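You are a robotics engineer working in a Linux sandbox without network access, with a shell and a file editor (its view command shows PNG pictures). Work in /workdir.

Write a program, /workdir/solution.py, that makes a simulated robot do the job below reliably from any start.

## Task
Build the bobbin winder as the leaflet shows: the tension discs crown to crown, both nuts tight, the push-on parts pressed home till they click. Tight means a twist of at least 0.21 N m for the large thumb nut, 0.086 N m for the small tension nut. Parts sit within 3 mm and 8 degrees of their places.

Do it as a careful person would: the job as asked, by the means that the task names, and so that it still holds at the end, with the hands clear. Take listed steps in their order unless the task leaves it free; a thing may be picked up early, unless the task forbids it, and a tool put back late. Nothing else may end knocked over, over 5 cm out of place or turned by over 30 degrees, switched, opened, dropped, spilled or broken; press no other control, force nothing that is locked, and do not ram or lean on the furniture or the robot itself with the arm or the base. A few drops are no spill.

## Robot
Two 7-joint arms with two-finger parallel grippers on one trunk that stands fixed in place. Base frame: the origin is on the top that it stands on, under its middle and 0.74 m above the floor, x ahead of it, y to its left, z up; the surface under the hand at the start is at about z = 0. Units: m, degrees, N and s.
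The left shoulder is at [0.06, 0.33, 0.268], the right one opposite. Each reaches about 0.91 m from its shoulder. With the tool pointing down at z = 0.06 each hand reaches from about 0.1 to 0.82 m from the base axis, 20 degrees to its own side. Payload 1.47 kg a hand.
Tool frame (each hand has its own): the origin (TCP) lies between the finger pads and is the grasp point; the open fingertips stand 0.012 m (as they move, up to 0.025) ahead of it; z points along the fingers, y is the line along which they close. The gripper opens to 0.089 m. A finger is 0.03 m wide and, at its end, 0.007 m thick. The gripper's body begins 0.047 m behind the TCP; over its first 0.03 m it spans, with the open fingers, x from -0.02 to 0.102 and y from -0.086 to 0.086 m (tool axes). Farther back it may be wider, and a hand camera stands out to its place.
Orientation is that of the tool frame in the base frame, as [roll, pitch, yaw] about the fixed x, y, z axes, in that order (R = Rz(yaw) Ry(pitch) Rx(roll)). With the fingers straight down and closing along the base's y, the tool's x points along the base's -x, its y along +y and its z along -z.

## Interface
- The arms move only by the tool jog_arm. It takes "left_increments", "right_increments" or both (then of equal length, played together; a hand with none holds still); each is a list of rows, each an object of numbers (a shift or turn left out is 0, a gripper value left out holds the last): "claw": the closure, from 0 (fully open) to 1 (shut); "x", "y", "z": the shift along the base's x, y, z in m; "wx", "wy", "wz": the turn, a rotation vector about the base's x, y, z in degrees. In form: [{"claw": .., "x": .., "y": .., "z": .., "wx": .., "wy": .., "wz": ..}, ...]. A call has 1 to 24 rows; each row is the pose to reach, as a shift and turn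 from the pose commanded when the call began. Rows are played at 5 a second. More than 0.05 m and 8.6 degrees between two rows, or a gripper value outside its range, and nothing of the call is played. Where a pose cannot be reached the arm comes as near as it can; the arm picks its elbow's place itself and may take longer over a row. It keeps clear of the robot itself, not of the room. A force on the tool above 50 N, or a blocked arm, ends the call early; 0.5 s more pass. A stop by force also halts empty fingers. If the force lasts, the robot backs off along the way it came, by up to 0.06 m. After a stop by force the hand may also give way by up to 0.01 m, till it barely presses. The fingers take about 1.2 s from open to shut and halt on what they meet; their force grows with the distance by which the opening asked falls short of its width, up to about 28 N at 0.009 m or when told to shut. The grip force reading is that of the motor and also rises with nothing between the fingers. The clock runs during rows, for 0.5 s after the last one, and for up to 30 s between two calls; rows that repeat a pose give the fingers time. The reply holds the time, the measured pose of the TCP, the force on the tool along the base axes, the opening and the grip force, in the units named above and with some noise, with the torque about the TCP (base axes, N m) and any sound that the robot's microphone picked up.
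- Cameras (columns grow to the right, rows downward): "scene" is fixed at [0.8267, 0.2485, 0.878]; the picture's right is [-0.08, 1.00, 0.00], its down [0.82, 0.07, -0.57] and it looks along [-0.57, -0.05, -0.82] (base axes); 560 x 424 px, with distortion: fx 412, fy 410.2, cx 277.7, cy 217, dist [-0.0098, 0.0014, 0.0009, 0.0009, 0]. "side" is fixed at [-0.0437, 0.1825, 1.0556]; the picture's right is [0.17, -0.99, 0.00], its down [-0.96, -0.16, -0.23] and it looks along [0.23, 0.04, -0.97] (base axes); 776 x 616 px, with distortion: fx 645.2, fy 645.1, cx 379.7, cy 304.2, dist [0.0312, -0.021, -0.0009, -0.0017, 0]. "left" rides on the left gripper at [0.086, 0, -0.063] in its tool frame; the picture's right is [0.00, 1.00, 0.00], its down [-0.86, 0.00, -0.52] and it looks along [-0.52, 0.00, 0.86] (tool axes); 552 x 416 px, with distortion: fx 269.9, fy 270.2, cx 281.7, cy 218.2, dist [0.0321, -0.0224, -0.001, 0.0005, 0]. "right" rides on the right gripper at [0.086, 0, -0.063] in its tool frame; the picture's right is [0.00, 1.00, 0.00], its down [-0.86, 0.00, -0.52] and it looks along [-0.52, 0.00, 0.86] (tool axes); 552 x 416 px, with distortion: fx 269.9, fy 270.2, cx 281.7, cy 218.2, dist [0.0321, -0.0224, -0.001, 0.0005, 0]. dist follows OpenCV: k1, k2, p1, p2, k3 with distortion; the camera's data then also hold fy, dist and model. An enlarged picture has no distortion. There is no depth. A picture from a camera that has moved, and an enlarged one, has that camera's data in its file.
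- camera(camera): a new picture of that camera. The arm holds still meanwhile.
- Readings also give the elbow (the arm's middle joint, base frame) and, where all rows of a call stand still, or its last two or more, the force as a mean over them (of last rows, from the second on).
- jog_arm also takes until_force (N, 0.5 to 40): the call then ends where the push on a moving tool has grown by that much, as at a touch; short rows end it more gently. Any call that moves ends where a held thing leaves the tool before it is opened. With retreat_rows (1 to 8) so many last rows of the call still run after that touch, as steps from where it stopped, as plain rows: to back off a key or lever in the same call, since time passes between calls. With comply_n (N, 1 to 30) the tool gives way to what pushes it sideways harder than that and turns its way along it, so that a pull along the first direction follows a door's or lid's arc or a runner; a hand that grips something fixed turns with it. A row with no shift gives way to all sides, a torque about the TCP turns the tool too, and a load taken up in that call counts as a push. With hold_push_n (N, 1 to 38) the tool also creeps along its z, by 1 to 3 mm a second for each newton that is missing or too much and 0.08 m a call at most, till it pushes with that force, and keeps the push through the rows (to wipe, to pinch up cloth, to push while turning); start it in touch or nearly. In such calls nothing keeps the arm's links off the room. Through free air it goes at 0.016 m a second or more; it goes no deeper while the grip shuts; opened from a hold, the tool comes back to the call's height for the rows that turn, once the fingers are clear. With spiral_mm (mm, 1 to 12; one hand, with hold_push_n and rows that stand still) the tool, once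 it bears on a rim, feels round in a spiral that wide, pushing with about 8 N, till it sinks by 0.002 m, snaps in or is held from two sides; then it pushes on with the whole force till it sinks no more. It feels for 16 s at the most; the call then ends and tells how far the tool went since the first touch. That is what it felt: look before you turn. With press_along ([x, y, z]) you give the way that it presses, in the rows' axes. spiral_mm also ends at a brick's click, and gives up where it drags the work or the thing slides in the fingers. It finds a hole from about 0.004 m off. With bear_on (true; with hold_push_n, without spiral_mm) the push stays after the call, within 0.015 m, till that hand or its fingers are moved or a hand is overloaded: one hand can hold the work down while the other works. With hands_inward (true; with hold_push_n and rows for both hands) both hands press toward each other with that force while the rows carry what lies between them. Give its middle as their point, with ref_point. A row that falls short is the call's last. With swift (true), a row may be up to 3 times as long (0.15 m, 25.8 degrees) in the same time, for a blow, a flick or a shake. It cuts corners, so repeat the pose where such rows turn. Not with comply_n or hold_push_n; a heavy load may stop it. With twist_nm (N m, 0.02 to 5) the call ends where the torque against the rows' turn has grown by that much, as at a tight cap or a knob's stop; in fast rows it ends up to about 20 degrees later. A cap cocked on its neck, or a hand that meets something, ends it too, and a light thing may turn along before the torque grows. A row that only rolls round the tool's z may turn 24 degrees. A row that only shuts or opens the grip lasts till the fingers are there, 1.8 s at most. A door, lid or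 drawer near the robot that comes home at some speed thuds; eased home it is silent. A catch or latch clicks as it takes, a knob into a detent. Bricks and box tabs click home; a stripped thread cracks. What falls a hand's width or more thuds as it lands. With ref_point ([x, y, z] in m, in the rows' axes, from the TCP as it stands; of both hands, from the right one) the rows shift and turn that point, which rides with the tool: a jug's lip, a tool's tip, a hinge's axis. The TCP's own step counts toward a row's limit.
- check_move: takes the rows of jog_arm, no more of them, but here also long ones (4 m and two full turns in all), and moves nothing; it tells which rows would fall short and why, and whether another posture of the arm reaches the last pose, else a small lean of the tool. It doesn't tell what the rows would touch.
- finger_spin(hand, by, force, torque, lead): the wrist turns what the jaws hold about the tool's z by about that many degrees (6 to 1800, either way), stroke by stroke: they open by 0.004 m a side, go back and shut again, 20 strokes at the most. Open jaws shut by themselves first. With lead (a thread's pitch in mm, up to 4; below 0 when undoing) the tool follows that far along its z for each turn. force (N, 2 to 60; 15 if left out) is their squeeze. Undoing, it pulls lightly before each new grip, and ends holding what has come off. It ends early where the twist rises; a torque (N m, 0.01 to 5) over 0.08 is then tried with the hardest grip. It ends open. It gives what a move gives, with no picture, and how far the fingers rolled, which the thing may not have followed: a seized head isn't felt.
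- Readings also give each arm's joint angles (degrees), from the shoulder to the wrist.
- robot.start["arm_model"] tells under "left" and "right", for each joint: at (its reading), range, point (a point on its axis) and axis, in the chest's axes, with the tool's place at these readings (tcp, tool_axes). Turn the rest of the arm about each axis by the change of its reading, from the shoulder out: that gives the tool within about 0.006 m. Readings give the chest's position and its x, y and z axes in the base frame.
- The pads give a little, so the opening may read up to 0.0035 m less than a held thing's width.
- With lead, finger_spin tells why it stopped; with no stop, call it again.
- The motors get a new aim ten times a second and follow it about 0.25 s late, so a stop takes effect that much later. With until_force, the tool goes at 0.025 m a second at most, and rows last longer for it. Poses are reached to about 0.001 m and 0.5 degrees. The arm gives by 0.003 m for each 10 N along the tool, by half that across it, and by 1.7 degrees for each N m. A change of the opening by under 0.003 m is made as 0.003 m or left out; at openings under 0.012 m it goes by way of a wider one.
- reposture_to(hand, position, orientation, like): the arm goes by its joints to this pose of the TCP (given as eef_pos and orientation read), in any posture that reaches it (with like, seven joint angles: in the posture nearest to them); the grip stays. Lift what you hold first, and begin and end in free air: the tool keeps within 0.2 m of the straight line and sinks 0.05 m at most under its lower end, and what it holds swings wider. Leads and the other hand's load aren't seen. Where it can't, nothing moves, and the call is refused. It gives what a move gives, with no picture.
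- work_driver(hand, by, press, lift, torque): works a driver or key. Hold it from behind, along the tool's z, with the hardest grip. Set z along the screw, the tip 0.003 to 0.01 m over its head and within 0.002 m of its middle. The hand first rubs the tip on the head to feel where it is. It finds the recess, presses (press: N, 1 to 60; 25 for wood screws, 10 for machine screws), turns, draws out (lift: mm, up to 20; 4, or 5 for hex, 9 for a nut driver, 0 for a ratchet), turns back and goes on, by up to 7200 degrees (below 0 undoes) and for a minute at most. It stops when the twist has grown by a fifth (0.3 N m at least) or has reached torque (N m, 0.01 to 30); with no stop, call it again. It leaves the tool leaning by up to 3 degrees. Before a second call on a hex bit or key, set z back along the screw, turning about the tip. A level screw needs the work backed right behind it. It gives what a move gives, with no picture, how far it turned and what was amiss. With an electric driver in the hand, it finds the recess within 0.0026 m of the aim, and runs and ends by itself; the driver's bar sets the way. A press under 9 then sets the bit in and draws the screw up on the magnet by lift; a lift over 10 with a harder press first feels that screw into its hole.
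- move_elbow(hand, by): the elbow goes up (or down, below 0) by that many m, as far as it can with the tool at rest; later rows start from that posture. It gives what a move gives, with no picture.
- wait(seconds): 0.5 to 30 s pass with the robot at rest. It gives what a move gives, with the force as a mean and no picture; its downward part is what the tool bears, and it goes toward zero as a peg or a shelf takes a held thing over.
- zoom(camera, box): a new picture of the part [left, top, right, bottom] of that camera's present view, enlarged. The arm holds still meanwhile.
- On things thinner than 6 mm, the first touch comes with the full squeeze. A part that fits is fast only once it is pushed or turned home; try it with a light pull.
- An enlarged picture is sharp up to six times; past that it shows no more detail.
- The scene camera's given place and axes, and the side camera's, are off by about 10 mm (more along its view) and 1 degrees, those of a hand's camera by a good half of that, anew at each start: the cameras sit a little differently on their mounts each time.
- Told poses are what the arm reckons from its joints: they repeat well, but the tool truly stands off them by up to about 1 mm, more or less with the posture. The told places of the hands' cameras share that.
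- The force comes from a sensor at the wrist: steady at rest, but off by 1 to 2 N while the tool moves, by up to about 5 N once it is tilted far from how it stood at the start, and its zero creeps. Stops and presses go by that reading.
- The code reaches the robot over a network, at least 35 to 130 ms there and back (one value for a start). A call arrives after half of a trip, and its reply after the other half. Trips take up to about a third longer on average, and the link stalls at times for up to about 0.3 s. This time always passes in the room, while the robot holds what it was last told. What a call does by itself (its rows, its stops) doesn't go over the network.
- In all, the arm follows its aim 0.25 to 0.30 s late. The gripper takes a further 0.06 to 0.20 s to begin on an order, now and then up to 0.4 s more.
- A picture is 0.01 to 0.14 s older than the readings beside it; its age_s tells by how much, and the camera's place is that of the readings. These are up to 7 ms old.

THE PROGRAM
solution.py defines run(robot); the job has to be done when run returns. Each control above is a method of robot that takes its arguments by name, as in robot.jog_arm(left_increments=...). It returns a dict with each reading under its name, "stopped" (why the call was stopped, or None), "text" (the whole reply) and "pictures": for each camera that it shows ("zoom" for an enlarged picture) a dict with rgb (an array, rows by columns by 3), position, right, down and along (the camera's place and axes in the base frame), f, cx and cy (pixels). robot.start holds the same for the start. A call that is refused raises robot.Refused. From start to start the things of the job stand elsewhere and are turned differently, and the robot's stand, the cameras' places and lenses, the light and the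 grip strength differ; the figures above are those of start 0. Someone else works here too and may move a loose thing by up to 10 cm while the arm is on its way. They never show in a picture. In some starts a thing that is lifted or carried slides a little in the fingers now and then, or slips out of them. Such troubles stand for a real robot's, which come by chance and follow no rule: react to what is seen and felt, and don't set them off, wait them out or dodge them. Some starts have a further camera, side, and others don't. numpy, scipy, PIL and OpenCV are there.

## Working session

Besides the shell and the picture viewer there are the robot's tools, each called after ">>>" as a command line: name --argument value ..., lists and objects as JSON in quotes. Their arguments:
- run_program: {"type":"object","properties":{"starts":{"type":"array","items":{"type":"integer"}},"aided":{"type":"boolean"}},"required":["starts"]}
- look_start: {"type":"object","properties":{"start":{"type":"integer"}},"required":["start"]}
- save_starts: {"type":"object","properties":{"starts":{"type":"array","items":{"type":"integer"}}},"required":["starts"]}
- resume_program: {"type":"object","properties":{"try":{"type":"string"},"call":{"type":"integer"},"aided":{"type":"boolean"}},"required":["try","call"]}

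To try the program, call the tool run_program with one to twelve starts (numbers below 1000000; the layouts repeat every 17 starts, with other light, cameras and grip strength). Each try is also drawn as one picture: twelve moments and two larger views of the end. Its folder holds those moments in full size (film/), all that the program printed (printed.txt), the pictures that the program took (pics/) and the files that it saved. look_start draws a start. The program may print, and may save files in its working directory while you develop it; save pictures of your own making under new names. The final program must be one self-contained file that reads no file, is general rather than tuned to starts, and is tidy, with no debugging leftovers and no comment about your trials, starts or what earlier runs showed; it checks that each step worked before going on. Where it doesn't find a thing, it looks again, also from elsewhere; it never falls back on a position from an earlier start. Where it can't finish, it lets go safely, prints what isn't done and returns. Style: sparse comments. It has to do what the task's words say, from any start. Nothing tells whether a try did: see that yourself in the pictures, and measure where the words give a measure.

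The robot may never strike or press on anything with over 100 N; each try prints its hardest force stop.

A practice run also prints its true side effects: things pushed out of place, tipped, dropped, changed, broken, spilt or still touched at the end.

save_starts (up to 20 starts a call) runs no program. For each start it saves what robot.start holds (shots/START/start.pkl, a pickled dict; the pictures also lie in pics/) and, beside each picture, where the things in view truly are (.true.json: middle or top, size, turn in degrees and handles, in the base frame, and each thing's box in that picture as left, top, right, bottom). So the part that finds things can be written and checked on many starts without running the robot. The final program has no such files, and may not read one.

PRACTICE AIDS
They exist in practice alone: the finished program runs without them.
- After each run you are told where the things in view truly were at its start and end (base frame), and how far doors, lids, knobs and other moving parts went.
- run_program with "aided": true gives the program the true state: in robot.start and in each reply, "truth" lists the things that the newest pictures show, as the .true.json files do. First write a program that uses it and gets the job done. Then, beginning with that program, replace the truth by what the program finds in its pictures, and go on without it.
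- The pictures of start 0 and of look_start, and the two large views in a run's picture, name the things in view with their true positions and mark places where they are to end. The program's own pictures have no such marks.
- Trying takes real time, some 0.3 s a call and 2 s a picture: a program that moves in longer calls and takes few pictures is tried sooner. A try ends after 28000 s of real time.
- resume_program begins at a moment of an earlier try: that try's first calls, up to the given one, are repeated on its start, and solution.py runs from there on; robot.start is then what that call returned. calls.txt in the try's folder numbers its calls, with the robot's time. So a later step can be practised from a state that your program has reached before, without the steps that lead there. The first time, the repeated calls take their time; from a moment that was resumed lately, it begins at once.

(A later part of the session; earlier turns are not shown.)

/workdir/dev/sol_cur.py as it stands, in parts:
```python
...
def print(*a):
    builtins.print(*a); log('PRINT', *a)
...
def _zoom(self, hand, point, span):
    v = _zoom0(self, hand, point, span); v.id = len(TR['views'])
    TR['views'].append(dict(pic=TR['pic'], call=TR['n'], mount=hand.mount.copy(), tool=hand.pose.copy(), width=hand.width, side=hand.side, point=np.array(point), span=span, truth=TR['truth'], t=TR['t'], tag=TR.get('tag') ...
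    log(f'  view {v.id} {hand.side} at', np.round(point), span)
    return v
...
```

>>> run_program --starts '[95,96,97,98,99,100,101,102,103,104,105,106]'

```text
start 95: the program ran to its end; ended at 1384 s after 929 calls; force stops 0; side effects: none; picture: runs/056_start95/film.png
truly, at the start (base frame, m): axle bush middle [0.166, 0.522, 0.012], turned -34.0 degrees; drive wheel middle [0.3, 0.392, 0.013], turned 81.0 degrees; flat washer middle [0.23, 0.01, 0.021], turned -90.0 degrees; bobbin spindle middle [0.358, 0.212, 0.018], turned -67.0 degrees; steel bobbin middle [0.143, 0.248, 0.006], turned -29.0 degrees; tension disc middle [0.23, -0.045, 0.022], turned -90.0 degrees; tension disc middle [0.23, -0.1, 0.022], turned -90.0 degrees; tension spring middle [0.319, -0.037, 0.019], turned -73.0 degrees; felt pad middle [0.285, 0.01, 0.022], turned -90.0 degrees; mint thread spool middle [0.064, 0.145, 0.028], turned 70.0 degrees; large thumb nut middle [0.163, 0.451, 0.008], turned -128.0 degrees; crank knob middle [0.232, 0.512, 0.01], turned 39.0 degrees; rubber tyre middle [0.285, -0.1, 0.024], turned -90.0 degrees; small tension nut middle [0.407, 0.487, 0.006], turned 125.0 degrees; guide post middle [0.523, -0.007, 0.007], turned 158.0 degrees; spool pin middle [0.34, 0.01, 0.047], turned -90.0 degrees
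truly, at the end (base frame, m): drive wheel middle [0.265, 0.27, 0.032], turned -91.0 degrees; flat washer middle [0.265, 0.27, 0.043], turned -55.0 degrees; bobbin spindle middle [0.265, 0.201, 0.034], turned -74.0 degrees; steel bobbin middle [0.264, 0.201, 0.044], turned -40.0 degrees; tension disc middle [0.233, 0.148, 0.026], turned -52.0 degrees; tension disc middle [0.233, 0.148, 0.03], turned -103.0 degrees; tension spring middle [0.232, 0.148, 0.039], turned -19.0 degrees; felt pad middle [0.277, 0.096, 0.022], turned -98.0 degrees; mint thread spool middle [0.277, 0.095, 0.052], turned 19.0 degrees; large thumb nut middle [0.265, 0.27, 0.052], turned 161.0 degrees; crank knob middle [0.264, 0.227, 0.044], turned -113.0 degrees; rubber tyre middle [0.265, 0.201, 0.022], turned -67.0 degrees; small tension nut middle [0.233, 0.148, 0.052], turned -28.0 degrees; guide post middle [0.3, 0.148, 0.025], turned 46.0 degrees; spool pin middle [0.277, 0.095, 0.047], turned -117.0 degrees; spool stopper middle [0.277, 0.095, 0.087], turned -55.0 degrees
Mishap: the fingers missed the spring.
The bobbin winder is built: tyre clicked, large nut tight at 0.33 N m, knob clicked, small nut tight at 0.18 N m, guide post clicked, spool pin clicked, stopper clicked

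start 96: the program ran to its end; ended at 1490 s after 978 calls; force stops 0; side effects: none; picture: runs/056_start96/film.png
truly, at the start (base frame, m): axle bush middle [0.308, 0.417, 0.012], turned 93.0 degrees; drive wheel middle [0.386, 0.307, 0.013], turned -142.0 degrees; flat washer middle [0.23, 0.01, 0.021], turned -90.0 degrees; bobbin spindle middle [0.395, 0.116, 0.018], turned 39.0 degrees; steel bobbin middle [0.348, 0.421, 0.006], turned -44.0 degrees; tension disc middle [0.23, -0.045, 0.022], turned -90.0 degrees; tension disc middle [0.23, -0.1, 0.022], turned -90.0 degrees; tension spring middle [0.273, -0.044, 0.019], turned -92.0 degrees; felt pad middle [0.285, 0.01, 0.022], turned -90.0 degrees; mint thread spool middle [0.138, -0.133, 0.028], turned 146.0 degrees; large thumb nut middle [0.175, 0.515, 0.008], turned -167.0 degrees; crank knob middle [0.089, 0.21, 0.01], turned 57.0 degrees; rubber tyre middle [0.319, -0.101, 0.016], turned -91.0 degrees; small tension nut middle [0.205, 0.371, 0.006], turned 54.0 degrees; guide post middle [0.171, 0.169, 0.007], turned 56.0 degrees; spool pin middle [0.34, 0.01, 0.047], turned -90.0 degrees
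truly, at the end (base frame, m): axle bush middle [0.265, 0.27, 0.03], turned -40.0 degrees; drive wheel middle [0.265, 0.27, 0.032], turned -89.0 degrees; flat washer middle [0.265, 0.27, 0.043], turned -40.0 degrees; bobbin spindle middle [0.265, 0.201, 0.034], turned 65.0 degrees; steel bobbin middle [0.265, 0.201, 0.044], turned -128.0 degrees; tension disc middle [0.233, 0.148, 0.026], turned -53.0 degrees; tension disc middle [0.233, 0.148, 0.03], turned -77.0 degrees; tension spring middle [0.233, 0.148, 0.039], turned -107.0 degrees; felt pad middle [0.278, 0.095, 0.022], turned -97.0 degrees; mint thread spool middle [0.277, 0.096, 0.052], turned 146.0 degrees; large thumb nut middle [0.265, 0.27, 0.052], turned 79.0 degrees; crank knob middle [0.266, 0.227, 0.044], turned 98.0 degrees; rubber tyre middle [0.265, 0.201, 0.022], turned -11.0 degrees; small tension nut middle [0.233, 0.148, 0.052], turned -106.0 degrees; guide post middle [0.3, 0.148, 0.025], turned -65.0 degrees; spool pin middle [0.277, 0.095, 0.047], turned -87.0 degrees
Mishap: the knob is not in its place.
Mishap: the knob is not where it was.
The bobbin winder is built: tyre clicked, large nut tight at 0.36 N m, knob clicked, small nut tight at 0.13 N m, guide post clicked, spool pin clicked, stopper clicked

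start 97: the program ran to its end; ended at 1157 s after 770 calls; force stops 0; side effects: none; picture: runs/056_start97/film.png
truly, at the start (base frame, m): axle bush middle [0.301, 0.418, 0.012], turned -139.0 degrees; drive wheel middle [0.422, 0.084, 0.013], turned -68.0 degrees; flat washer middle [0.17, 0.057, 0.021], turned -135.0 degrees; bobbin spindle middle [0.187, 0.191, 0.018], turned -11.0 degrees; steel bobbin middle [0.31, 0.249, 0.006], turned -14.0 degrees; tension disc middle [0.131, 0.018, 0.022], turned -135.0 degrees; tension disc middle [0.092, -0.021, 0.022], turned -135.0 degrees; tension spring middle [0.156, -0.023, 0.019], turned -145.0 degrees; felt pad middle [0.209, 0.018, 0.022], turned -135.0 degrees; mint thread spool middle [0.278, -0.078, 0.028], turned 154.0 degrees; large thumb nut middle [0.517, 0.303, 0.008], turned -140.0 degrees; crank knob middle [0.264, 0.273, 0.01], turned -94.0 degrees; rubber tyre middle [0.131, -0.06, 0.024], turned -135.0 degrees; small tension nut middle [0.576, 0.213, 0.006], turned 1.0 degrees; guide post middle [0.37, -0.026, 0.007], turned 120.0 degrees; spool pin middle [0.247, -0.021, 0.047], turned -135.0 degrees
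truly, at the end (base frame, m): drive wheel middle [0.378, 0.215, 0.032], turned -135.0 degrees; flat washer middle [0.378, 0.215, 0.043], turned -52.0 degrees; bobbin spindle middle [0.329, 0.166, 0.034], turned -26.0 degrees; steel bobbin middle [0.329, 0.166, 0.044], turned -35.0 degrees; tension disc middle [0.269, 0.152, 0.026], turned -103.0 degrees; tension disc middle [0.269, 0.152, 0.03], turned -130.0 degrees; tension spring middle [0.269, 0.153, 0.039], turned -164.0 degrees; felt pad middle [0.263, 0.084, 0.022], turned -118.0 degrees; mint thread spool middle [0.263, 0.084, 0.052], turned 139.0 degrees; large thumb nut middle [0.378, 0.216, 0.052], turned -180.0 degrees; crank knob middle [0.348, 0.186, 0.044], turned -131.0 degrees; rubber tyre middle [0.329, 0.166, 0.022], turned -85.0 degrees; small tension nut middle [0.269, 0.152, 0.052], turned 132.0 degrees; guide post middle [0.317, 0.105, 0.025], turned 14.0 degrees; spool pin middle [0.263, 0.084, 0.047], turned -129.0 degrees; spool stopper middle [0.263, 0.084, 0.087], turned -97.0 degrees
The bobbin winder is built: tyre clicked, large nut tight at 0.48 N m, knob clicked, small nut tight at 0.13 N m, guide post clicked, spool pin clicked, stopper clicked

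start 98: the program ran to its end; ended at 1462 s after 889 calls; force stops 0; side effects: none; picture: runs/056_start98/film.png
truly, at the start (base frame, m): axle bush middle [0.358, 0.186, 0.012], turned -108.0 degrees; drive wheel middle [0.304, 0.4, 0.013], turned 160.0 degrees; flat washer middle [0.18, 0.01, 0.021], turned -90.0 degrees; bobbin spindle middle [0.339, 0.242, 0.018], turned 180.0 degrees; steel bobbin middle [0.303, 0.541, 0.006], turned 52.0 degrees; tension disc middle [0.18, -0.045, 0.022], turned -90.0 degrees; tension disc middle [0.18, -0.1, 0.022], turned -90.0 degrees; tension spring middle [0.275, -0.063, 0.019], turned -84.0 degrees; felt pad middle [0.235, 0.01, 0.022], turned -90.0 degrees; mint thread spool middle [0.324, 0.072, 0.028], turned -125.0 degrees; large thumb nut middle [0.108, 0.103, 0.008], turned -20.0 degrees; crank knob middle [0.08, 0.477, 0.01], turned -89.0 degrees; rubber tyre middle [0.235, -0.1, 0.024], turned -90.0 degrees; small tension nut middle [0.111, 0.186, 0.006], turned 59.0 degrees; guide post middle [0.38, 0.121, 0.007], turned -14.0 degrees; spool pin middle [0.29, 0.01, 0.047], turned -90.0 degrees
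truly, at the end (base frame, m): axle bush middle [0.215, 0.27, 0.03], turned -130.0 degrees; drive wheel middle [0.216, 0.269, 0.031], turned -92.0 degrees; flat washer middle [0.215, 0.27, 0.043], turned -55.0 degrees; bobbin spindle middle [0.215, 0.201, 0.034], turned 167.0 degrees; steel bobbin middle [0.215, 0.201, 0.044], turned 10.0 degrees; tension disc middle [0.183, 0.148, 0.026], turned -53.0 degrees; tension disc middle [0.183, 0.148, 0.03], turned -76.0 degrees; tension spring middle [0.183, 0.147, 0.039], turned -106.0 degrees; felt pad middle [0.227, 0.095, 0.022], turned -76.0 degrees; mint thread spool middle [0.227, 0.094, 0.052], turned -106.0 degrees; large thumb nut middle [0.215, 0.27, 0.052], turned -60.0 degrees; crank knob middle [0.214, 0.227, 0.044], turned -83.0 degrees; rubber tyre middle [0.215, 0.201, 0.022], turned -82.0 degrees; small tension nut middle [0.183, 0.148, 0.052], turned -84.0 degrees; guide post middle [0.25, 0.148, 0.025], turned 166.0 degrees; spool pin middle [0.227, 0.095, 0.047], turned -77.0 degrees
The bobbin winder is built: tyre clicked, large nut tight at 0.43 N m, knob clicked, small nut tight at 0.17 N m, guide post clicked, spool pin clicked, stopper clicked

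start 99: the program ran to its end; ended at 1225 s after 784 calls; force stops 0; side effects: none; picture: runs/056_start99/film.png
truly, at the start (base frame, m): axle bush middle [0.542, 0.489, 0.012], turned 58.0 degrees; drive wheel middle [0.722, 0.265, 0.013], turned -159.0 degrees; flat washer middle [0.17, 0.057, 0.021], turned -135.0 degrees; bobbin spindle middle [0.582, 0.349, 0.018], turned -119.0 degrees; steel bobbin middle [0.439, 0.305, 0.006], turned 84.0 degrees; tension disc middle [0.131, 0.018, 0.022], turned -135.0 degrees; tension disc middle [0.092, -0.021, 0.022], turned -135.0 degrees; tension spring middle [0.162, -0.008, 0.019], turned -130.0 degrees; felt pad middle [0.209, 0.018, 0.022], turned -135.0 degrees; mint thread spool middle [0.143, -0.194, 0.028], turned 89.0 degrees; large thumb nut middle [0.241, 0.218, 0.008], turned 16.0 degrees; crank knob middle [0.536, 0.278, 0.01], turned -76.0 degrees; rubber tyre middle [0.131, -0.06, 0.024], turned -135.0 degrees; small tension nut middle [0.329, 0.451, 0.006], turned 25.0 degrees; guide post middle [0.323, 0.025, 0.007], turned -134.0 degrees; spool pin middle [0.247, -0.021, 0.047], turned -135.0 degrees
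truly, at the end (base frame, m): axle bush middle [0.379, 0.216, 0.03], turned 23.0 degrees; drive wheel middle [0.379, 0.216, 0.031], turned -135.0 degrees; flat washer middle [0.378, 0.216, 0.043], turned -95.0 degrees; bobbin spindle middle [0.329, 0.167, 0.034], turned 165.0 degrees; steel bobbin middle [0.329, 0.166, 0.044], turned 32.0 degrees; tension disc middle [0.269, 0.152, 0.026], turned -80.0 degrees; tension disc middle [0.269, 0.152, 0.03], turned -128.0 degrees; tension spring middle [0.268, 0.152, 0.039], turned -72.0 degrees; felt pad middle [0.262, 0.084, 0.022], turned -125.0 degrees; mint thread spool middle [0.263, 0.084, 0.052], turned 77.0 degrees; large thumb nut middle [0.378, 0.216, 0.052], turned 8.0 degrees; crank knob middle [0.349, 0.186, 0.045], turned -119.0 degrees; rubber tyre middle [0.329, 0.167, 0.022], turned -60.0 degrees; small tension nut middle [0.269, 0.152, 0.052], turned 31.0 degrees; guide post middle [0.317, 0.105, 0.025], turned -89.0 degrees; spool pin middle [0.263, 0.084, 0.047], turned -127.0 degrees
The bobbin winder is built: tyre clicked, large nut tight at 0.31 N m, knob clicked, small nut tight at 0.13 N m, guide post clicked, spool pin clicked, stopper clicked

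start 100: the program ran to its end; ended at 1249 s after 821 calls; force stops 0; side effects: none; picture: runs/056_start100/film.png
truly, at the start (base frame, m): axle bush middle [0.477, 0.108, 0.012], turned -117.0 degrees; drive wheel middle [0.552, 0.252, 0.013], turned -154.0 degrees; flat washer middle [0.169, 0.056, 0.021], turned -138.0 degrees; bobbin spindle middle [0.178, 0.173, 0.018], turned -25.0 degrees; steel bobbin middle [0.327, 0.32, 0.006], turned 128.0 degrees; tension disc middle [0.131, 0.018, 0.022], turned -135.0 degrees; tension disc middle [0.092, -0.021, 0.022], turned -135.0 degrees; tension spring middle [0.149, -0.024, 0.019], turned -142.0 degrees; felt pad middle [0.209, 0.018, 0.022], turned -135.0 degrees; mint thread spool middle [0.284, -0.133, 0.028], turned -49.0 degrees; large thumb nut middle [0.374, 0.339, 0.008], turned -50.0 degrees; crank knob middle [0.221, 0.307, 0.01], turned -102.0 degrees; rubber tyre middle [0.131, -0.06, 0.024], turned -135.0 degrees; small tension nut middle [0.596, 0.416, 0.006], turned -4.0 degrees; guide post middle [0.45, 0.132, 0.007], turned -125.0 degrees; spool pin middle [0.247, -0.021, 0.047], turned -135.0 degrees
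truly, at the end (base frame, m): axle bush middle [0.379, 0.215, 0.03], turned -89.0 degrees; drive wheel middle [0.379, 0.215, 0.032], turned -134.0 degrees; flat washer middle [0.378, 0.216, 0.043], turned -134.0 degrees; bobbin spindle middle [0.329, 0.167, 0.034], turned -40.0 degrees; steel bobbin middle [0.329, 0.167, 0.044], turned 128.0 degrees; tension disc middle [0.27, 0.152, 0.026], turned -73.0 degrees; tension disc middle [0.269, 0.152, 0.03], turned -134.0 degrees; tension spring middle [0.27, 0.152, 0.039], turned -86.0 degrees; felt pad middle [0.263, 0.083, 0.022], turned -121.0 degrees; mint thread spool middle [0.263, 0.084, 0.052], turned -66.0 degrees; large thumb nut middle [0.378, 0.216, 0.052], turned -67.0 degrees; crank knob middle [0.349, 0.185, 0.044], turned -91.0 degrees; rubber tyre middle [0.329, 0.167, 0.022], turned -132.0 degrees; small tension nut middle [0.269, 0.152, 0.052], turned 44.0 degrees; guide post middle [0.317, 0.105, 0.025], turned 13.0 degrees; spool pin middle [0.263, 0.084, 0.047], turned -131.0 degrees
The bobbin winder is built: tyre clicked, large nut tight at 0.33 N m, knob clicked, small nut tight at 0.18 N m, guide post clicked, spool pin clicked, stopper clicked

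start 101: the program ran to its end; ended at 1578 s after 1131 calls; force stops 0; side effects: none; picture: runs/056_start101/film.png
truly, at the start (base frame, m): axle bush middle [0.485, 0.296, 0.012], turned 95.0 degrees; drive wheel middle [0.555, 0.202, 0.013], turned -128.0 degrees; flat washer middle [0.17, 0.057, 0.021], turned -135.0 degrees; bobbin spindle middle [0.46, 0.344, 0.018], turned 123.0 degrees; steel bobbin middle [0.545, 0.338, 0.006], turned -126.0 degrees; tension disc middle [0.131, 0.018, 0.022], turned -135.0 degrees; tension disc middle [0.092, -0.021, 0.022], turned -135.0 degrees; tension spring middle [0.163, -0.033, 0.019], turned -129.0 degrees; felt pad middle [0.209, 0.018, 0.022], turned -135.0 degrees; mint thread spool middle [0.454, 0.065, 0.028], turned -2.0 degrees; large thumb nut middle [0.681, 0.33, 0.008], turned 74.0 degrees; crank knob middle [0.258, 0.284, 0.01], turned 97.0 degrees; rubber tyre middle [0.131, -0.06, 0.024], turned -135.0 degrees; small tension nut middle [0.311, 0.307, 0.006], turned 153.0 degrees; guide post middle [0.373, 0.098, 0.007], turned 17.0 degrees; spool pin middle [0.247, -0.021, 0.047], turned -135.0 degrees
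truly, at the end (base frame, m): axle bush middle [0.378, 0.215, 0.03], turned 67.0 degrees; drive wheel middle [0.378, 0.215, 0.031], turned -134.0 degrees; flat washer middle [0.378, 0.215, 0.043], turned -102.0 degrees; bobbin spindle middle [0.329, 0.166, 0.034], turned 104.0 degrees; steel bobbin middle [0.329, 0.166, 0.044], turned -129.0 degrees; tension disc middle [0.269, 0.152, 0.026], turned -114.0 degrees; tension disc middle [0.269, 0.152, 0.03], turned -128.0 degrees; tension spring middle [0.27, 0.152, 0.039], turned -81.0 degrees; felt pad middle [0.263, 0.083, 0.022], turned -126.0 degrees; mint thread spool middle [0.263, 0.084, 0.052], turned 28.0 degrees; large thumb nut middle [0.378, 0.216, 0.052], turned 25.0 degrees; crank knob middle [0.348, 0.185, 0.045], turned 41.0 degrees; rubber tyre middle [0.329, 0.166, 0.022], turned -41.0 degrees; small tension nut middle [0.269, 0.152, 0.052], turned -150.0 degrees; guide post middle [0.317, 0.105, 0.025], turned -94.0 degrees; spool pin middle [0.264, 0.084, 0.047], turned -139.0 degrees
Mishap: the fingers missed the stopper.
Mishap: the fingers missed the stopper.
Mishap: the fingers missed the stopper.
The bobbin winder is built: tyre clicked, large nut tight at 0.32 N m, knob clicked, small nut tight at 0.13 N m, guide post clicked, spool pin clicked, stopper clicked

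start 102: the program ran to its end; ended at 1711 s after 1068 calls; force stops 0; side effects: none; picture: runs/056_start102/film.png
truly, at the start (base frame, m): axle bush middle [0.32, 0.433, 0.012], turned 97.0 degrees; drive wheel middle [0.618, 0.34, 0.013], turned 71.0 degrees; flat washer middle [0.17, 0.057, 0.021], turned -135.0 degrees; bobbin spindle middle [0.436, 0.312, 0.018], turned 147.0 degrees; steel bobbin middle [0.408, 0.418, 0.006], turned -159.0 degrees; tension disc middle [0.131, 0.018, 0.022], turned -135.0 degrees; tension disc middle [0.092, -0.021, 0.022], turned -135.0 degrees; tension spring middle [0.19, -0.014, 0.018], turned -65.0 degrees; felt pad middle [0.209, 0.018, 0.022], turned -135.0 degrees; mint thread spool middle [0.039, -0.155, 0.028], turned 16.0 degrees; large thumb nut middle [0.251, 0.348, 0.008], turned -65.0 degrees; crank knob middle [0.495, 0.156, 0.01], turned -21.0 degrees; rubber tyre middle [0.131, -0.06, 0.024], turned -135.0 degrees; small tension nut middle [0.507, 0.491, 0.006], turned 167.0 degrees; guide post middle [0.308, 0.027, 0.007], turned -25.0 degrees; spool pin middle [0.247, -0.021, 0.047], turned -135.0 degrees
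truly, at the end (base frame, m): axle bush middle [0.378, 0.216, 0.03], turned 49.0 degrees; drive wheel middle [0.378, 0.215, 0.031], turned -137.0 degrees; flat washer middle [0.378, 0.216, 0.043], turned -129.0 degrees; bobbin spindle middle [0.329, 0.166, 0.034], turned 105.0 degrees; steel bobbin middle [0.329, 0.166, 0.044], turned 114.0 degrees; tension disc middle [0.269, 0.152, 0.026], turned -108.0 degrees; tension disc middle [0.269, 0.152, 0.03], turned -141.0 degrees; tension spring middle [0.27, 0.152, 0.039], turned -9.0 degrees; felt pad middle [0.263, 0.084, 0.022], turned -145.0 degrees; mint thread spool middle [0.262, 0.085, 0.052], turned 157.0 degrees; large thumb nut middle [0.378, 0.216, 0.052], turned -115.0 degrees; crank knob middle [0.347, 0.186, 0.044], turned 45.0 degrees; rubber tyre middle [0.329, 0.166, 0.022], turned -42.0 degrees; small tension nut middle [0.269, 0.152, 0.052], turned -168.0 degrees; guide post middle [0.317, 0.105, 0.025], turned 154.0 degrees; spool pin middle [0.262, 0.085, 0.047], turned -119.0 degrees
Mishap: the fingers missed the spring.
Mishap: the spring slipped out of the fingers.
Mishap: the spool slipped out of the fingers.
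The bobbin winder is built: tyre clicked, large nut tight at 0.44 N m, knob clicked, small nut tight at 0.14 N m, guide post clicked, spool pin clicked, stopper clicked

start 103: the program ran to its end; ended at 1323 s after 862 calls; force stops 0; side effects: none; picture: runs/056_start103/film.png
truly, at the start (base frame, m): axle bush middle [0.351, 0.41, 0.012], turned 74.0 degrees; drive wheel middle [0.566, 0.261, 0.013], turned -118.0 degrees; flat washer middle [0.17, 0.057, 0.021], turned -135.0 degrees; bobbin spindle middle [0.567, 0.488, 0.018], turned -50.0 degrees; steel bobbin middle [0.394, 0.006, 0.006], turned 11.0 degrees; tension disc middle [0.131, 0.018, 0.022], turned -135.0 degrees; tension disc middle [0.092, -0.021, 0.022], turned -135.0 degrees; tension spring middle [0.154, -0.026, 0.019], turned -145.0 degrees; felt pad middle [0.209, 0.018, 0.022], turned -135.0 degrees; mint thread spool middle [0.492, 0.124, 0.028], turned -96.0 degrees; large thumb nut middle [0.335, 0.293, 0.008], turned -168.0 degrees; crank knob middle [0.324, 0.49, 0.01], turned 124.0 degrees; rubber tyre middle [0.131, -0.06, 0.024], turned -135.0 degrees; small tension nut middle [0.352, 0.348, 0.006], turned -11.0 degrees; guide post middle [-0.02, 0.137, 0.007], turned -162.0 degrees; spool pin middle [0.247, -0.021, 0.047], turned -135.0 degrees
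truly, at the end (base frame, m): axle bush middle [0.378, 0.216, 0.03], turned 9.0 degrees; drive wheel middle [0.378, 0.215, 0.032], turned -136.0 degrees; flat washer middle [0.378, 0.216, 0.043], turned -100.0 degrees; bobbin spindle middle [0.33, 0.167, 0.034], turned -56.0 degrees; steel bobbin middle [0.329, 0.167, 0.044], turned 9.0 degrees; tension disc middle [0.269, 0.152, 0.026], turned -115.0 degrees; tension disc middle [0.27, 0.152, 0.03], turned -132.0 degrees; tension spring middle [0.27, 0.152, 0.039], turned -85.0 degrees; felt pad middle [0.263, 0.083, 0.022], turned -110.0 degrees; mint thread spool middle [0.263, 0.084, 0.052], turned -143.0 degrees; large thumb nut middle [0.378, 0.216, 0.052], turned 178.0 degrees; crank knob middle [0.348, 0.186, 0.044], turned -133.0 degrees; rubber tyre middle [0.33, 0.167, 0.022], turned -122.0 degrees; small tension nut middle [0.269, 0.152, 0.052], turned -178.0 degrees; guide post middle [0.317, 0.105, 0.025], turned -15.0 degrees; spool pin middle [0.263, 0.083, 0.047], turned -137.0 degrees
The bobbin winder is built: tyre clicked, large nut tight at 0.34 N m, knob clicked, small nut tight at 0.15 N m, guide post clicked, spool pin clicked, stopper clicked

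start 104: the program ran to its end; ended at 1354 s after 875 calls; force stops 0; side effects: none; picture: runs/056_start104/film.png
truly, at the start (base frame, m): axle bush middle [0.324, 0.274, 0.012], turned -140.0 degrees; drive wheel middle [0.463, 0.489, 0.013], turned 48.0 degrees; flat washer middle [0.17, 0.057, 0.021], turned -135.0 degrees; bobbin spindle middle [0.397, 0.308, 0.018], turned -60.0 degrees; steel bobbin middle [0.445, 0.179, 0.006], turned 146.0 degrees; tension disc middle [0.131, 0.018, 0.022], turned -135.0 degrees; tension disc middle [0.092, -0.021, 0.022], turned -135.0 degrees; tension spring middle [0.166, -0.01, 0.019], turned -153.0 degrees; felt pad middle [0.209, 0.018, 0.022], turned -135.0 degrees; mint thread spool middle [0.106, 0.188, 0.028], turned -52.0 degrees; large thumb nut middle [0.259, 0.266, 0.008], turned 44.0 degrees; crank knob middle [0.458, 0.26, 0.01], turned -78.0 degrees; rubber tyre middle [0.131, -0.06, 0.024], turned -135.0 degrees; small tension nut middle [0.558, 0.156, 0.006], turned -51.0 degrees; guide post middle [0.052, -0.124, 0.007], turned 85.0 degrees; spool pin middle [0.247, -0.021, 0.047], turned -135.0 degrees
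truly, at the end (base frame, m): axle bush middle [0.378, 0.216, 0.03], turned -159.0 degrees; drive wheel middle [0.378, 0.216, 0.031], turned -136.0 degrees; flat washer middle [0.379, 0.216, 0.043], turned -49.0 degrees; bobbin spindle middle [0.329, 0.166, 0.034], turned -78.0 degrees; steel bobbin middle [0.329, 0.167, 0.044], turned 144.0 degrees; tension disc middle [0.269, 0.152, 0.026], turned -115.0 degrees; tension disc middle [0.27, 0.152, 0.03], turned -130.0 degrees; tension spring middle [0.269, 0.153, 0.039], turned -142.0 degrees; felt pad middle [0.263, 0.083, 0.022], turned -115.0 degrees; mint thread spool middle [0.262, 0.083, 0.052], turned -62.0 degrees; large thumb nut middle [0.378, 0.216, 0.052], turned 46.0 degrees; crank knob middle [0.348, 0.186, 0.045], turned -130.0 degrees; rubber tyre middle [0.329, 0.166, 0.022], turned -128.0 degrees; small tension nut middle [0.269, 0.152, 0.052], turned -47.0 degrees; guide post middle [0.317, 0.105, 0.025], turned -47.0 degrees; spool pin middle [0.263, 0.083, 0.047], turned -133.0 degrees
The bobbin winder is built: tyre clicked, large nut tight at 0.37 N m, knob clicked, small nut tight at 0.14 N m, guide post clicked, spool pin clicked, stopper clicked

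start 105: the program ran to its end; ended at 1303 s after 833 calls; force stops 0; side effects: none; picture: runs/056_start105/film.png
truly, at the start (base frame, m): axle bush middle [0.417, 0.122, 0.012], turned 162.0 degrees; drive wheel middle [0.417, 0.393, 0.013], turned -12.0 degrees; flat washer middle [0.28, 0.01, 0.021], turned -90.0 degrees; bobbin spindle middle [0.445, 0.254, 0.018], turned 60.0 degrees; steel bobbin middle [0.501, 0.179, 0.006], turned -55.0 degrees; tension disc middle [0.28, -0.045, 0.022], turned -90.0 degrees; tension disc middle [0.28, -0.1, 0.022], turned -90.0 degrees; tension spring middle [0.324, -0.058, 0.019], turned -79.0 degrees; felt pad middle [0.335, 0.01, 0.022], turned -90.0 degrees; mint thread spool middle [0.489, 0.089, 0.028], turned 119.0 degrees; large thumb nut middle [0.281, 0.552, 0.008], turned -81.0 degrees; crank knob middle [0.174, 0.341, 0.01], turned -138.0 degrees; rubber tyre middle [0.335, -0.1, 0.024], turned -90.0 degrees; small tension nut middle [0.322, 0.416, 0.006], turned -7.0 degrees; guide post middle [0.459, -0.041, 0.007], turned 17.0 degrees; spool pin middle [0.39, 0.01, 0.047], turned -90.0 degrees
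truly, at the end (base frame, m): axle bush middle [0.315, 0.27, 0.03], turned -150.0 degrees; drive wheel middle [0.315, 0.27, 0.031], turned -90.0 degrees; flat washer middle [0.315, 0.27, 0.043], turned -82.0 degrees; bobbin spindle middle [0.315, 0.201, 0.034], turned 41.0 degrees; steel bobbin middle [0.315, 0.201, 0.044], turned -51.0 degrees; tension disc middle [0.283, 0.148, 0.026], turned -87.0 degrees; tension disc middle [0.283, 0.148, 0.03], turned -97.0 degrees; tension spring middle [0.282, 0.148, 0.039], turned -33.0 degrees; felt pad middle [0.327, 0.095, 0.022], turned -71.0 degrees; mint thread spool middle [0.326, 0.094, 0.052], turned 122.0 degrees; large thumb nut middle [0.315, 0.27, 0.052], turned -83.0 degrees; crank knob middle [0.314, 0.228, 0.045], turned -89.0 degrees; rubber tyre middle [0.315, 0.201, 0.022], turned -51.0 degrees; small tension nut middle [0.283, 0.148, 0.052], turned 119.0 degrees; guide post middle [0.35, 0.148, 0.025], turned -157.0 degrees; spool pin middle [0.326, 0.095, 0.047], turned -70.0 degrees
Mishap: the spindle is not where it was.
The bobbin winder is built: tyre clicked, large nut tight at 0.32 N m, knob clicked, small nut tight at 0.13 N m, guide post clicked, spool pin clicked, stopper clicked

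start 106: the program ran to its end; ended at 1935 s after 1429 calls; force stops 0; side effects: none; picture: runs/056_start106/film.png
truly, at the start (base frame, m): drive wheel middle [0.237, 0.133, 0.013], turned 10.0 degrees; flat washer middle [0.08, -0.04, 0.021], turned -90.0 degrees; bobbin spindle middle [0.006, 0.115, 0.018], turned -132.0 degrees; steel bobbin middle [0.239, 0.412, 0.006], turned -69.0 degrees; tension disc middle [0.08, -0.095, 0.022], turned -90.0 degrees; tension disc middle [0.08, -0.15, 0.022], turned -90.0 degrees; tension spring middle [0.161, -0.103, 0.019], turned -89.0 degrees; felt pad middle [0.135, -0.04, 0.022], turned -90.0 degrees; mint thread spool middle [0.29, -0.027, 0.028], turned -35.0 degrees; large thumb nut middle [-0.029, 0.277, 0.008], turned 19.0 degrees; crank knob middle [0.074, 0.455, 0.01], turned -31.0 degrees; rubber tyre middle [0.135, -0.15, 0.024], turned -90.0 degrees; small tension nut middle [0.261, 0.302, 0.006], turned -55.0 degrees; guide post middle [-0.048, -0.14, 0.007], turned 50.0 degrees; spool pin middle [0.19, -0.04, 0.047], turned -90.0 degrees; spool stopper middle [0.19, -0.15, 0.027], turned -90.0 degrees
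truly, at the end (base frame, m): drive wheel middle [0.115, 0.219, 0.031], turned -91.0 degrees; flat washer middle [0.115, 0.22, 0.043], turned -117.0 degrees; bobbin spindle middle [0.115, 0.151, 0.034], turned -124.0 degrees; steel bobbin middle [0.115, 0.151, 0.044], turned -168.0 degrees; tension disc middle [0.083, 0.098, 0.026], turned -98.0 degrees; tension disc middle [0.083, 0.098, 0.03], turned -72.0 degrees; tension spring middle [0.083, 0.098, 0.039], turned -139.0 degrees; felt pad middle [0.127, 0.045, 0.022], turned -76.0 degrees; mint thread spool middle [0.126, 0.045, 0.052], turned -25.0 degrees; large thumb nut middle [0.115, 0.22, 0.052], turned 133.0 degrees; crank knob middle [0.114, 0.177, 0.045], turned -94.0 degrees; rubber tyre middle [0.115, 0.151, 0.022], turned -21.0 degrees; small tension nut middle [0.083, 0.098, 0.052], turned -63.0 degrees; guide post middle [0.15, 0.098, 0.025], turned 41.0 degrees; spool pin middle [0.127, 0.045, 0.047], turned -93.0 degrees; spool stopper middle [0.126, 0.045, 0.087], turned -114.0 degrees
On its bush the wheel cannot pass the arm's foot, so the bush comes off and goes in after it.
Mishap: the wheel cannot be put on as it was held.
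The bobbin winder is built: tyre clicked, large nut tight at 0.39 N m, knob clicked, small nut tight at 0.13 N m, guide post clicked, spool pin clicked, stopper clicked
```

```bash
cd /workdir; cp solution.py dev/sol_056.py; ls runs/056_start96; ls runs/056_start96/pics | tail -6; ls runs/056_start96/pics | wc -l; ls runs/056_start96/film
```

```text
calls.txt
film
film.png
pics
printed.txt
solution.py
989_zoom.json
989_zoom.png
994_zoom.json
994_zoom.png
998_zoom.json
998_zoom.png
438
00_0s.png
01_32s.png
02_80s.png
03_118s.png
04_183s.png
05_255s.png
06_398s.png
07_673s.png
08_831s.png
09_971s.png
10_1283s.png
11_1490s.png
```

```bash
cd /workdir; cat > dev/ends.py <<'EOF'
import sys,glob,re
from PIL import Image, ImageDraw
dirs=[d for r in sys.argv[1].split(',') for d in sorted(glob.glob(f'/workdir/runs/{int(r):03d}_*'),key=lambda d:int(d.split('start')[-1]))]
W,H,C=414,312,4
sheet=Image.new('RGB',(W*C,H*((len(dirs)+C-1)//C)))
for i,d in enumerate(dirs):
    p=sorted(glob.glob(d+'/pics/*_zoom.png'),key=lambda p:int(p.split('/')[-1].split('_')[0]))[-1]
    im=Image.open(p).convert('RGB'); im.thumbnail((W,H)); ImageDraw.Draw(im).text((4,4),d.split('start')[-1],fill='yellow')
    sheet.paste(im,(i%C*W,i//C*H))
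sheet.save('/workdir/v/a.png')
EOF
python3 dev/ends.py 55,56
```

```text
(no output)
```

View /workdir/v/a.png

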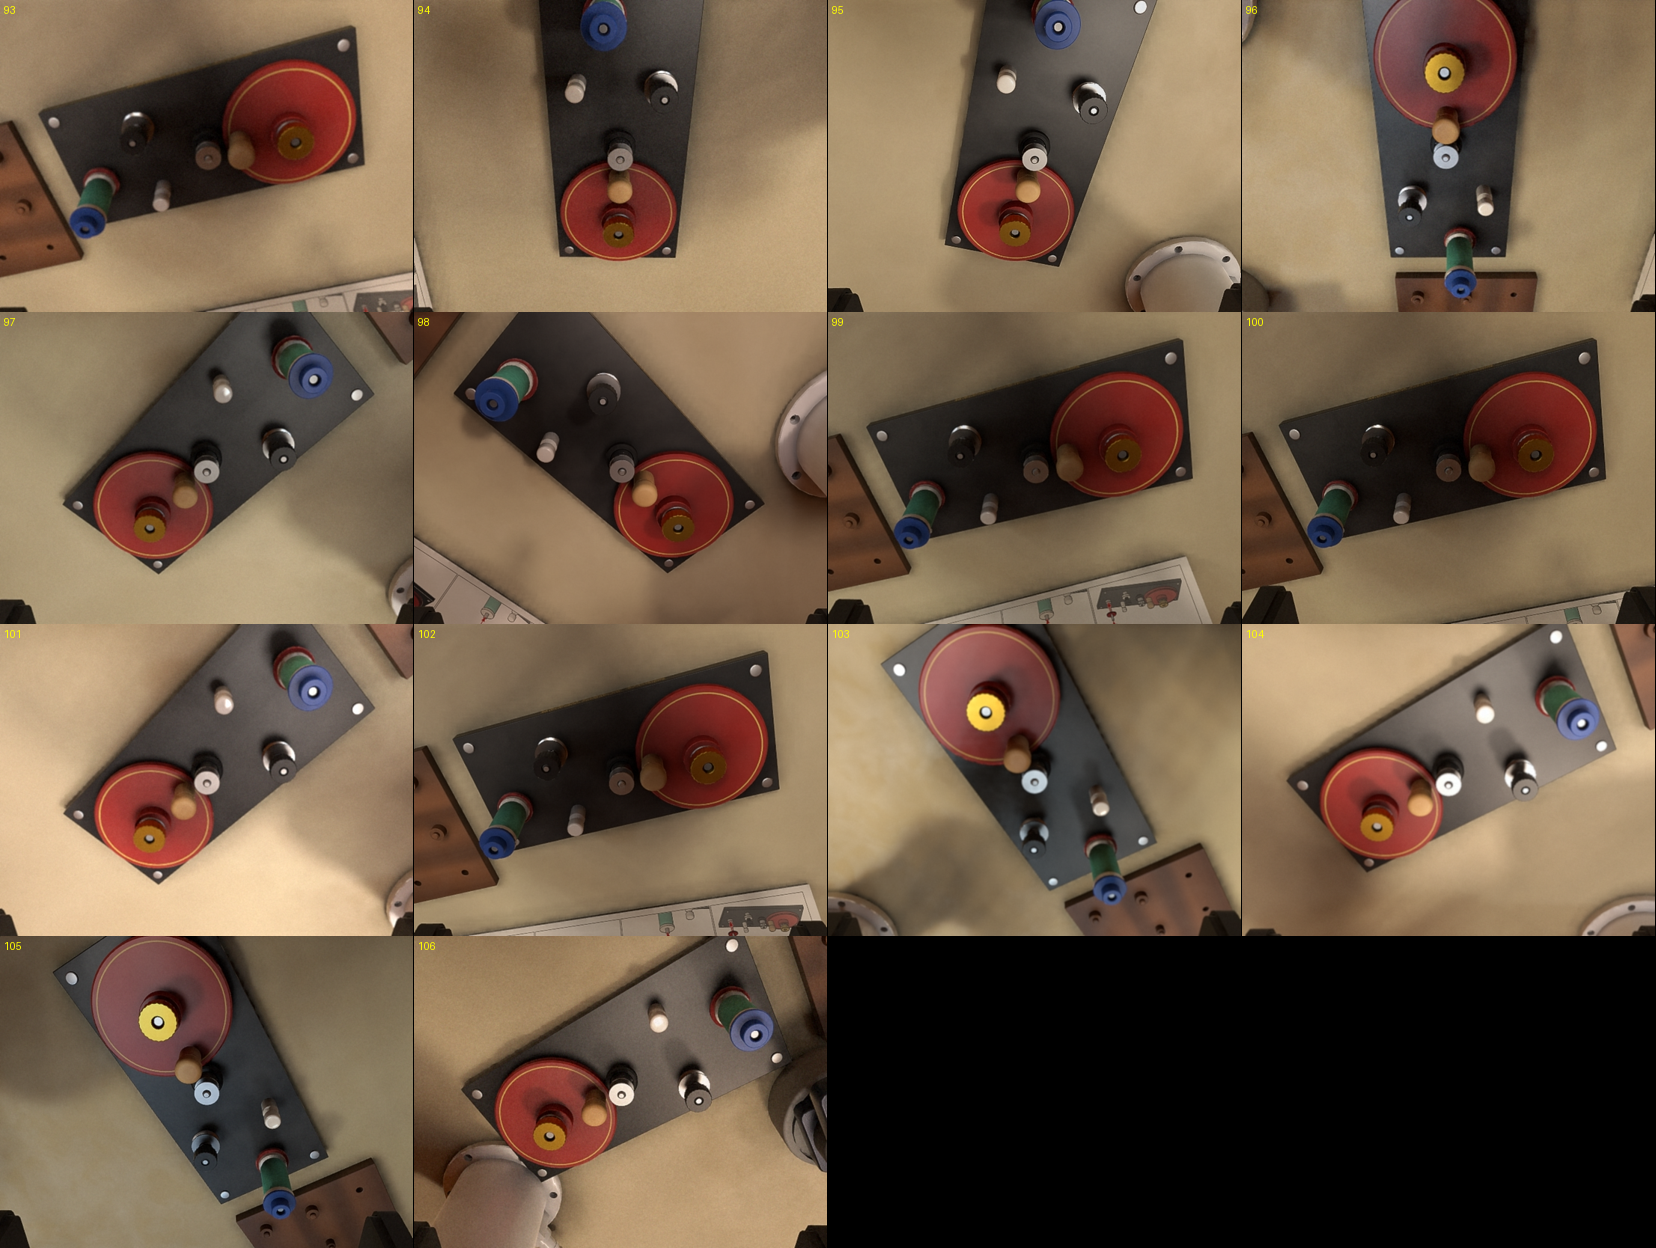

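```bash
cd /workdir; cat > dev/seq.py <<'EOF'
import sys,glob
from PIL import Image, ImageDraw
run,start,a,b,C,W=map(int,sys.argv[1:7])
d=f'/workdir/runs/{run:03d}_start{start}'
ps=sorted(glob.glob(d+'/pics/*_zoom.png'),key=lambda p:int(p.split('/')[-1].split('_')[0]))
ps=[p for p in ps if a<=int(p.split('/')[-1].split('_')[0])<=b]
H=W*3//4
sheet=Image.new('RGB',(W*C,H*((len(ps)+C-1)//C)))
for i,p in enumerate(ps):
    im=Image.open(p).convert('RGB'); im.thumbnail((W,H)); ImageDraw.Draw(im).text((4,4),p.split('/')[-1].split('_')[0],fill='yellow')
    sheet.paste(im,(i%C*W,i//C*H))
sheet.save('/workdir/v/a.png'); print(len(ps))
EOF
grep -n finger_spin runs/056_start96/calls.txt; ls runs/056_start96/pics/*.png | sed 's/.*\///' | sort -n | tr '\n' ' ' | cut -c1-2600 | sed 's/_zoom.png//g'; python3 dev/seq.py 56 96 420 640 8 200
```

```text
383:383 482.1 s finger_spin
384:384 543.7 s finger_spin
385:385 568.8 s finger_spin
730:730 1069.8 s finger_spin
731:731 1130.2 s finger_spin
732:732 1164.5 s finger_spin
000_left.png 000_right.png 000_scene.png 000_side.png 003_scene.png 004_right.png 005_left.png 006_side.png 010 014 017 021 025 028 032 036 048 052 056 059 063 067 079 080 081 082 084 085 086 087 088 089 090 091 092 097 098 099 100 101 102 103 104 105 109 110 111 112 113 114 115 116 121 122 123 124 129 130 131 132 133 139 143 150 157 158 175 182 189 195 196 213 219 226 235 236 257 262 266 274 280 281 297 303 307 314 320 321 322 349 363 369 375 381 382 397 402 409 415 416 446 450 456 463 473 474 490 493 496 499 503 507 508 509 510 511 514 515 516 517 518 519 520 521 524 525 540 541 542 543 544 550 555 558 559 560 561 562 563 567 568 569 570 571 572 573 579 586 595 596 616 619 643 646 651 657 663 664 686 691 697 703 704 725 730 736 742 743 760 765 771 777 778 800 804 805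 811 818 830 831 832 833 834 835 836 837 838 839 840 841 842 848 855 864 865 884 889 895 901 902_zoom.
52
```

View /workdir/v/a.png

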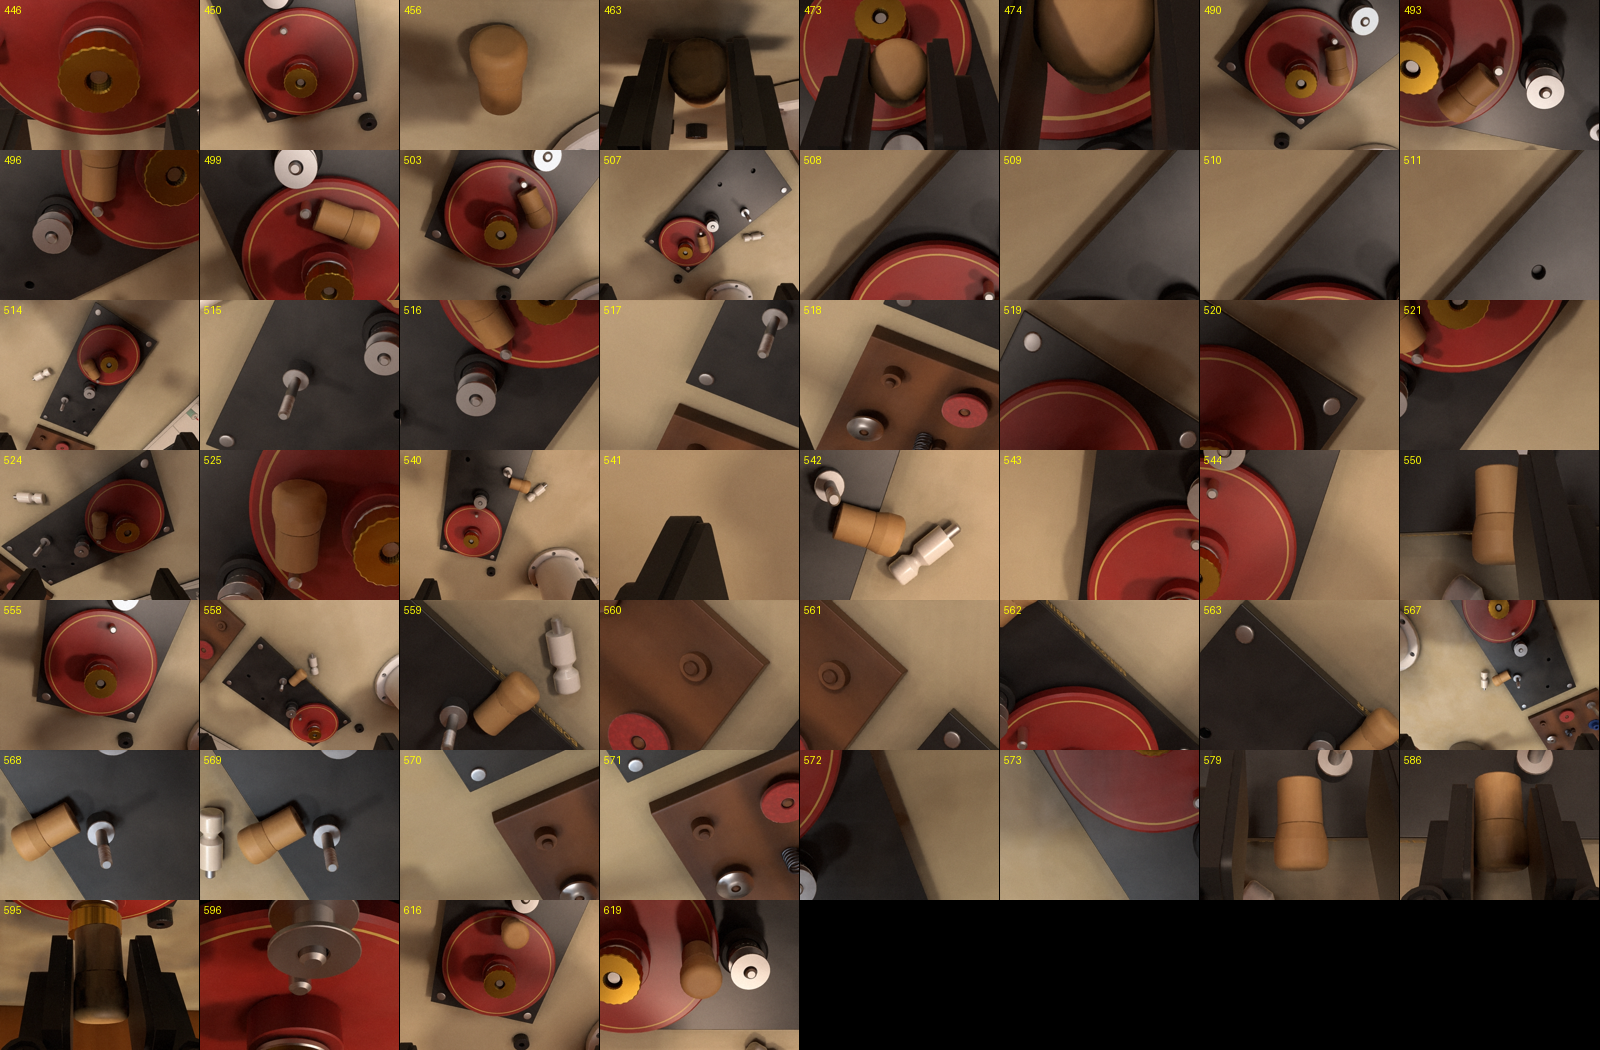

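```bash
cd /workdir; ls runs/056_start101/pics/*.png | sed 's/.*\///' | sort -n | tail -75 | tr '\n' ' ' | sed 's/_zoom.png//g'; python3 dev/seq.py 56 101 850 1200 8 200
```

```text
909 916 924 925 943 948 955 961 962 981 988 994 1000 1001 1014 1019 1025 1031 1032 1047 1052 1056 1060 1070 1071 1072 1073 1074 1075 1076 1077 1078 1079 1080 1081 1082 1083 1088 1096 1100 1110 1111 1112 1113 1114 1115 1116 1117 1118 1119 1120 1121 1122 1127 1137 1138 1139 1140 1141 1142 1143 1144 1145 1146 1147 1148 1149 1150 1155 1159 1165 1171 1172 1190 1194 84
```

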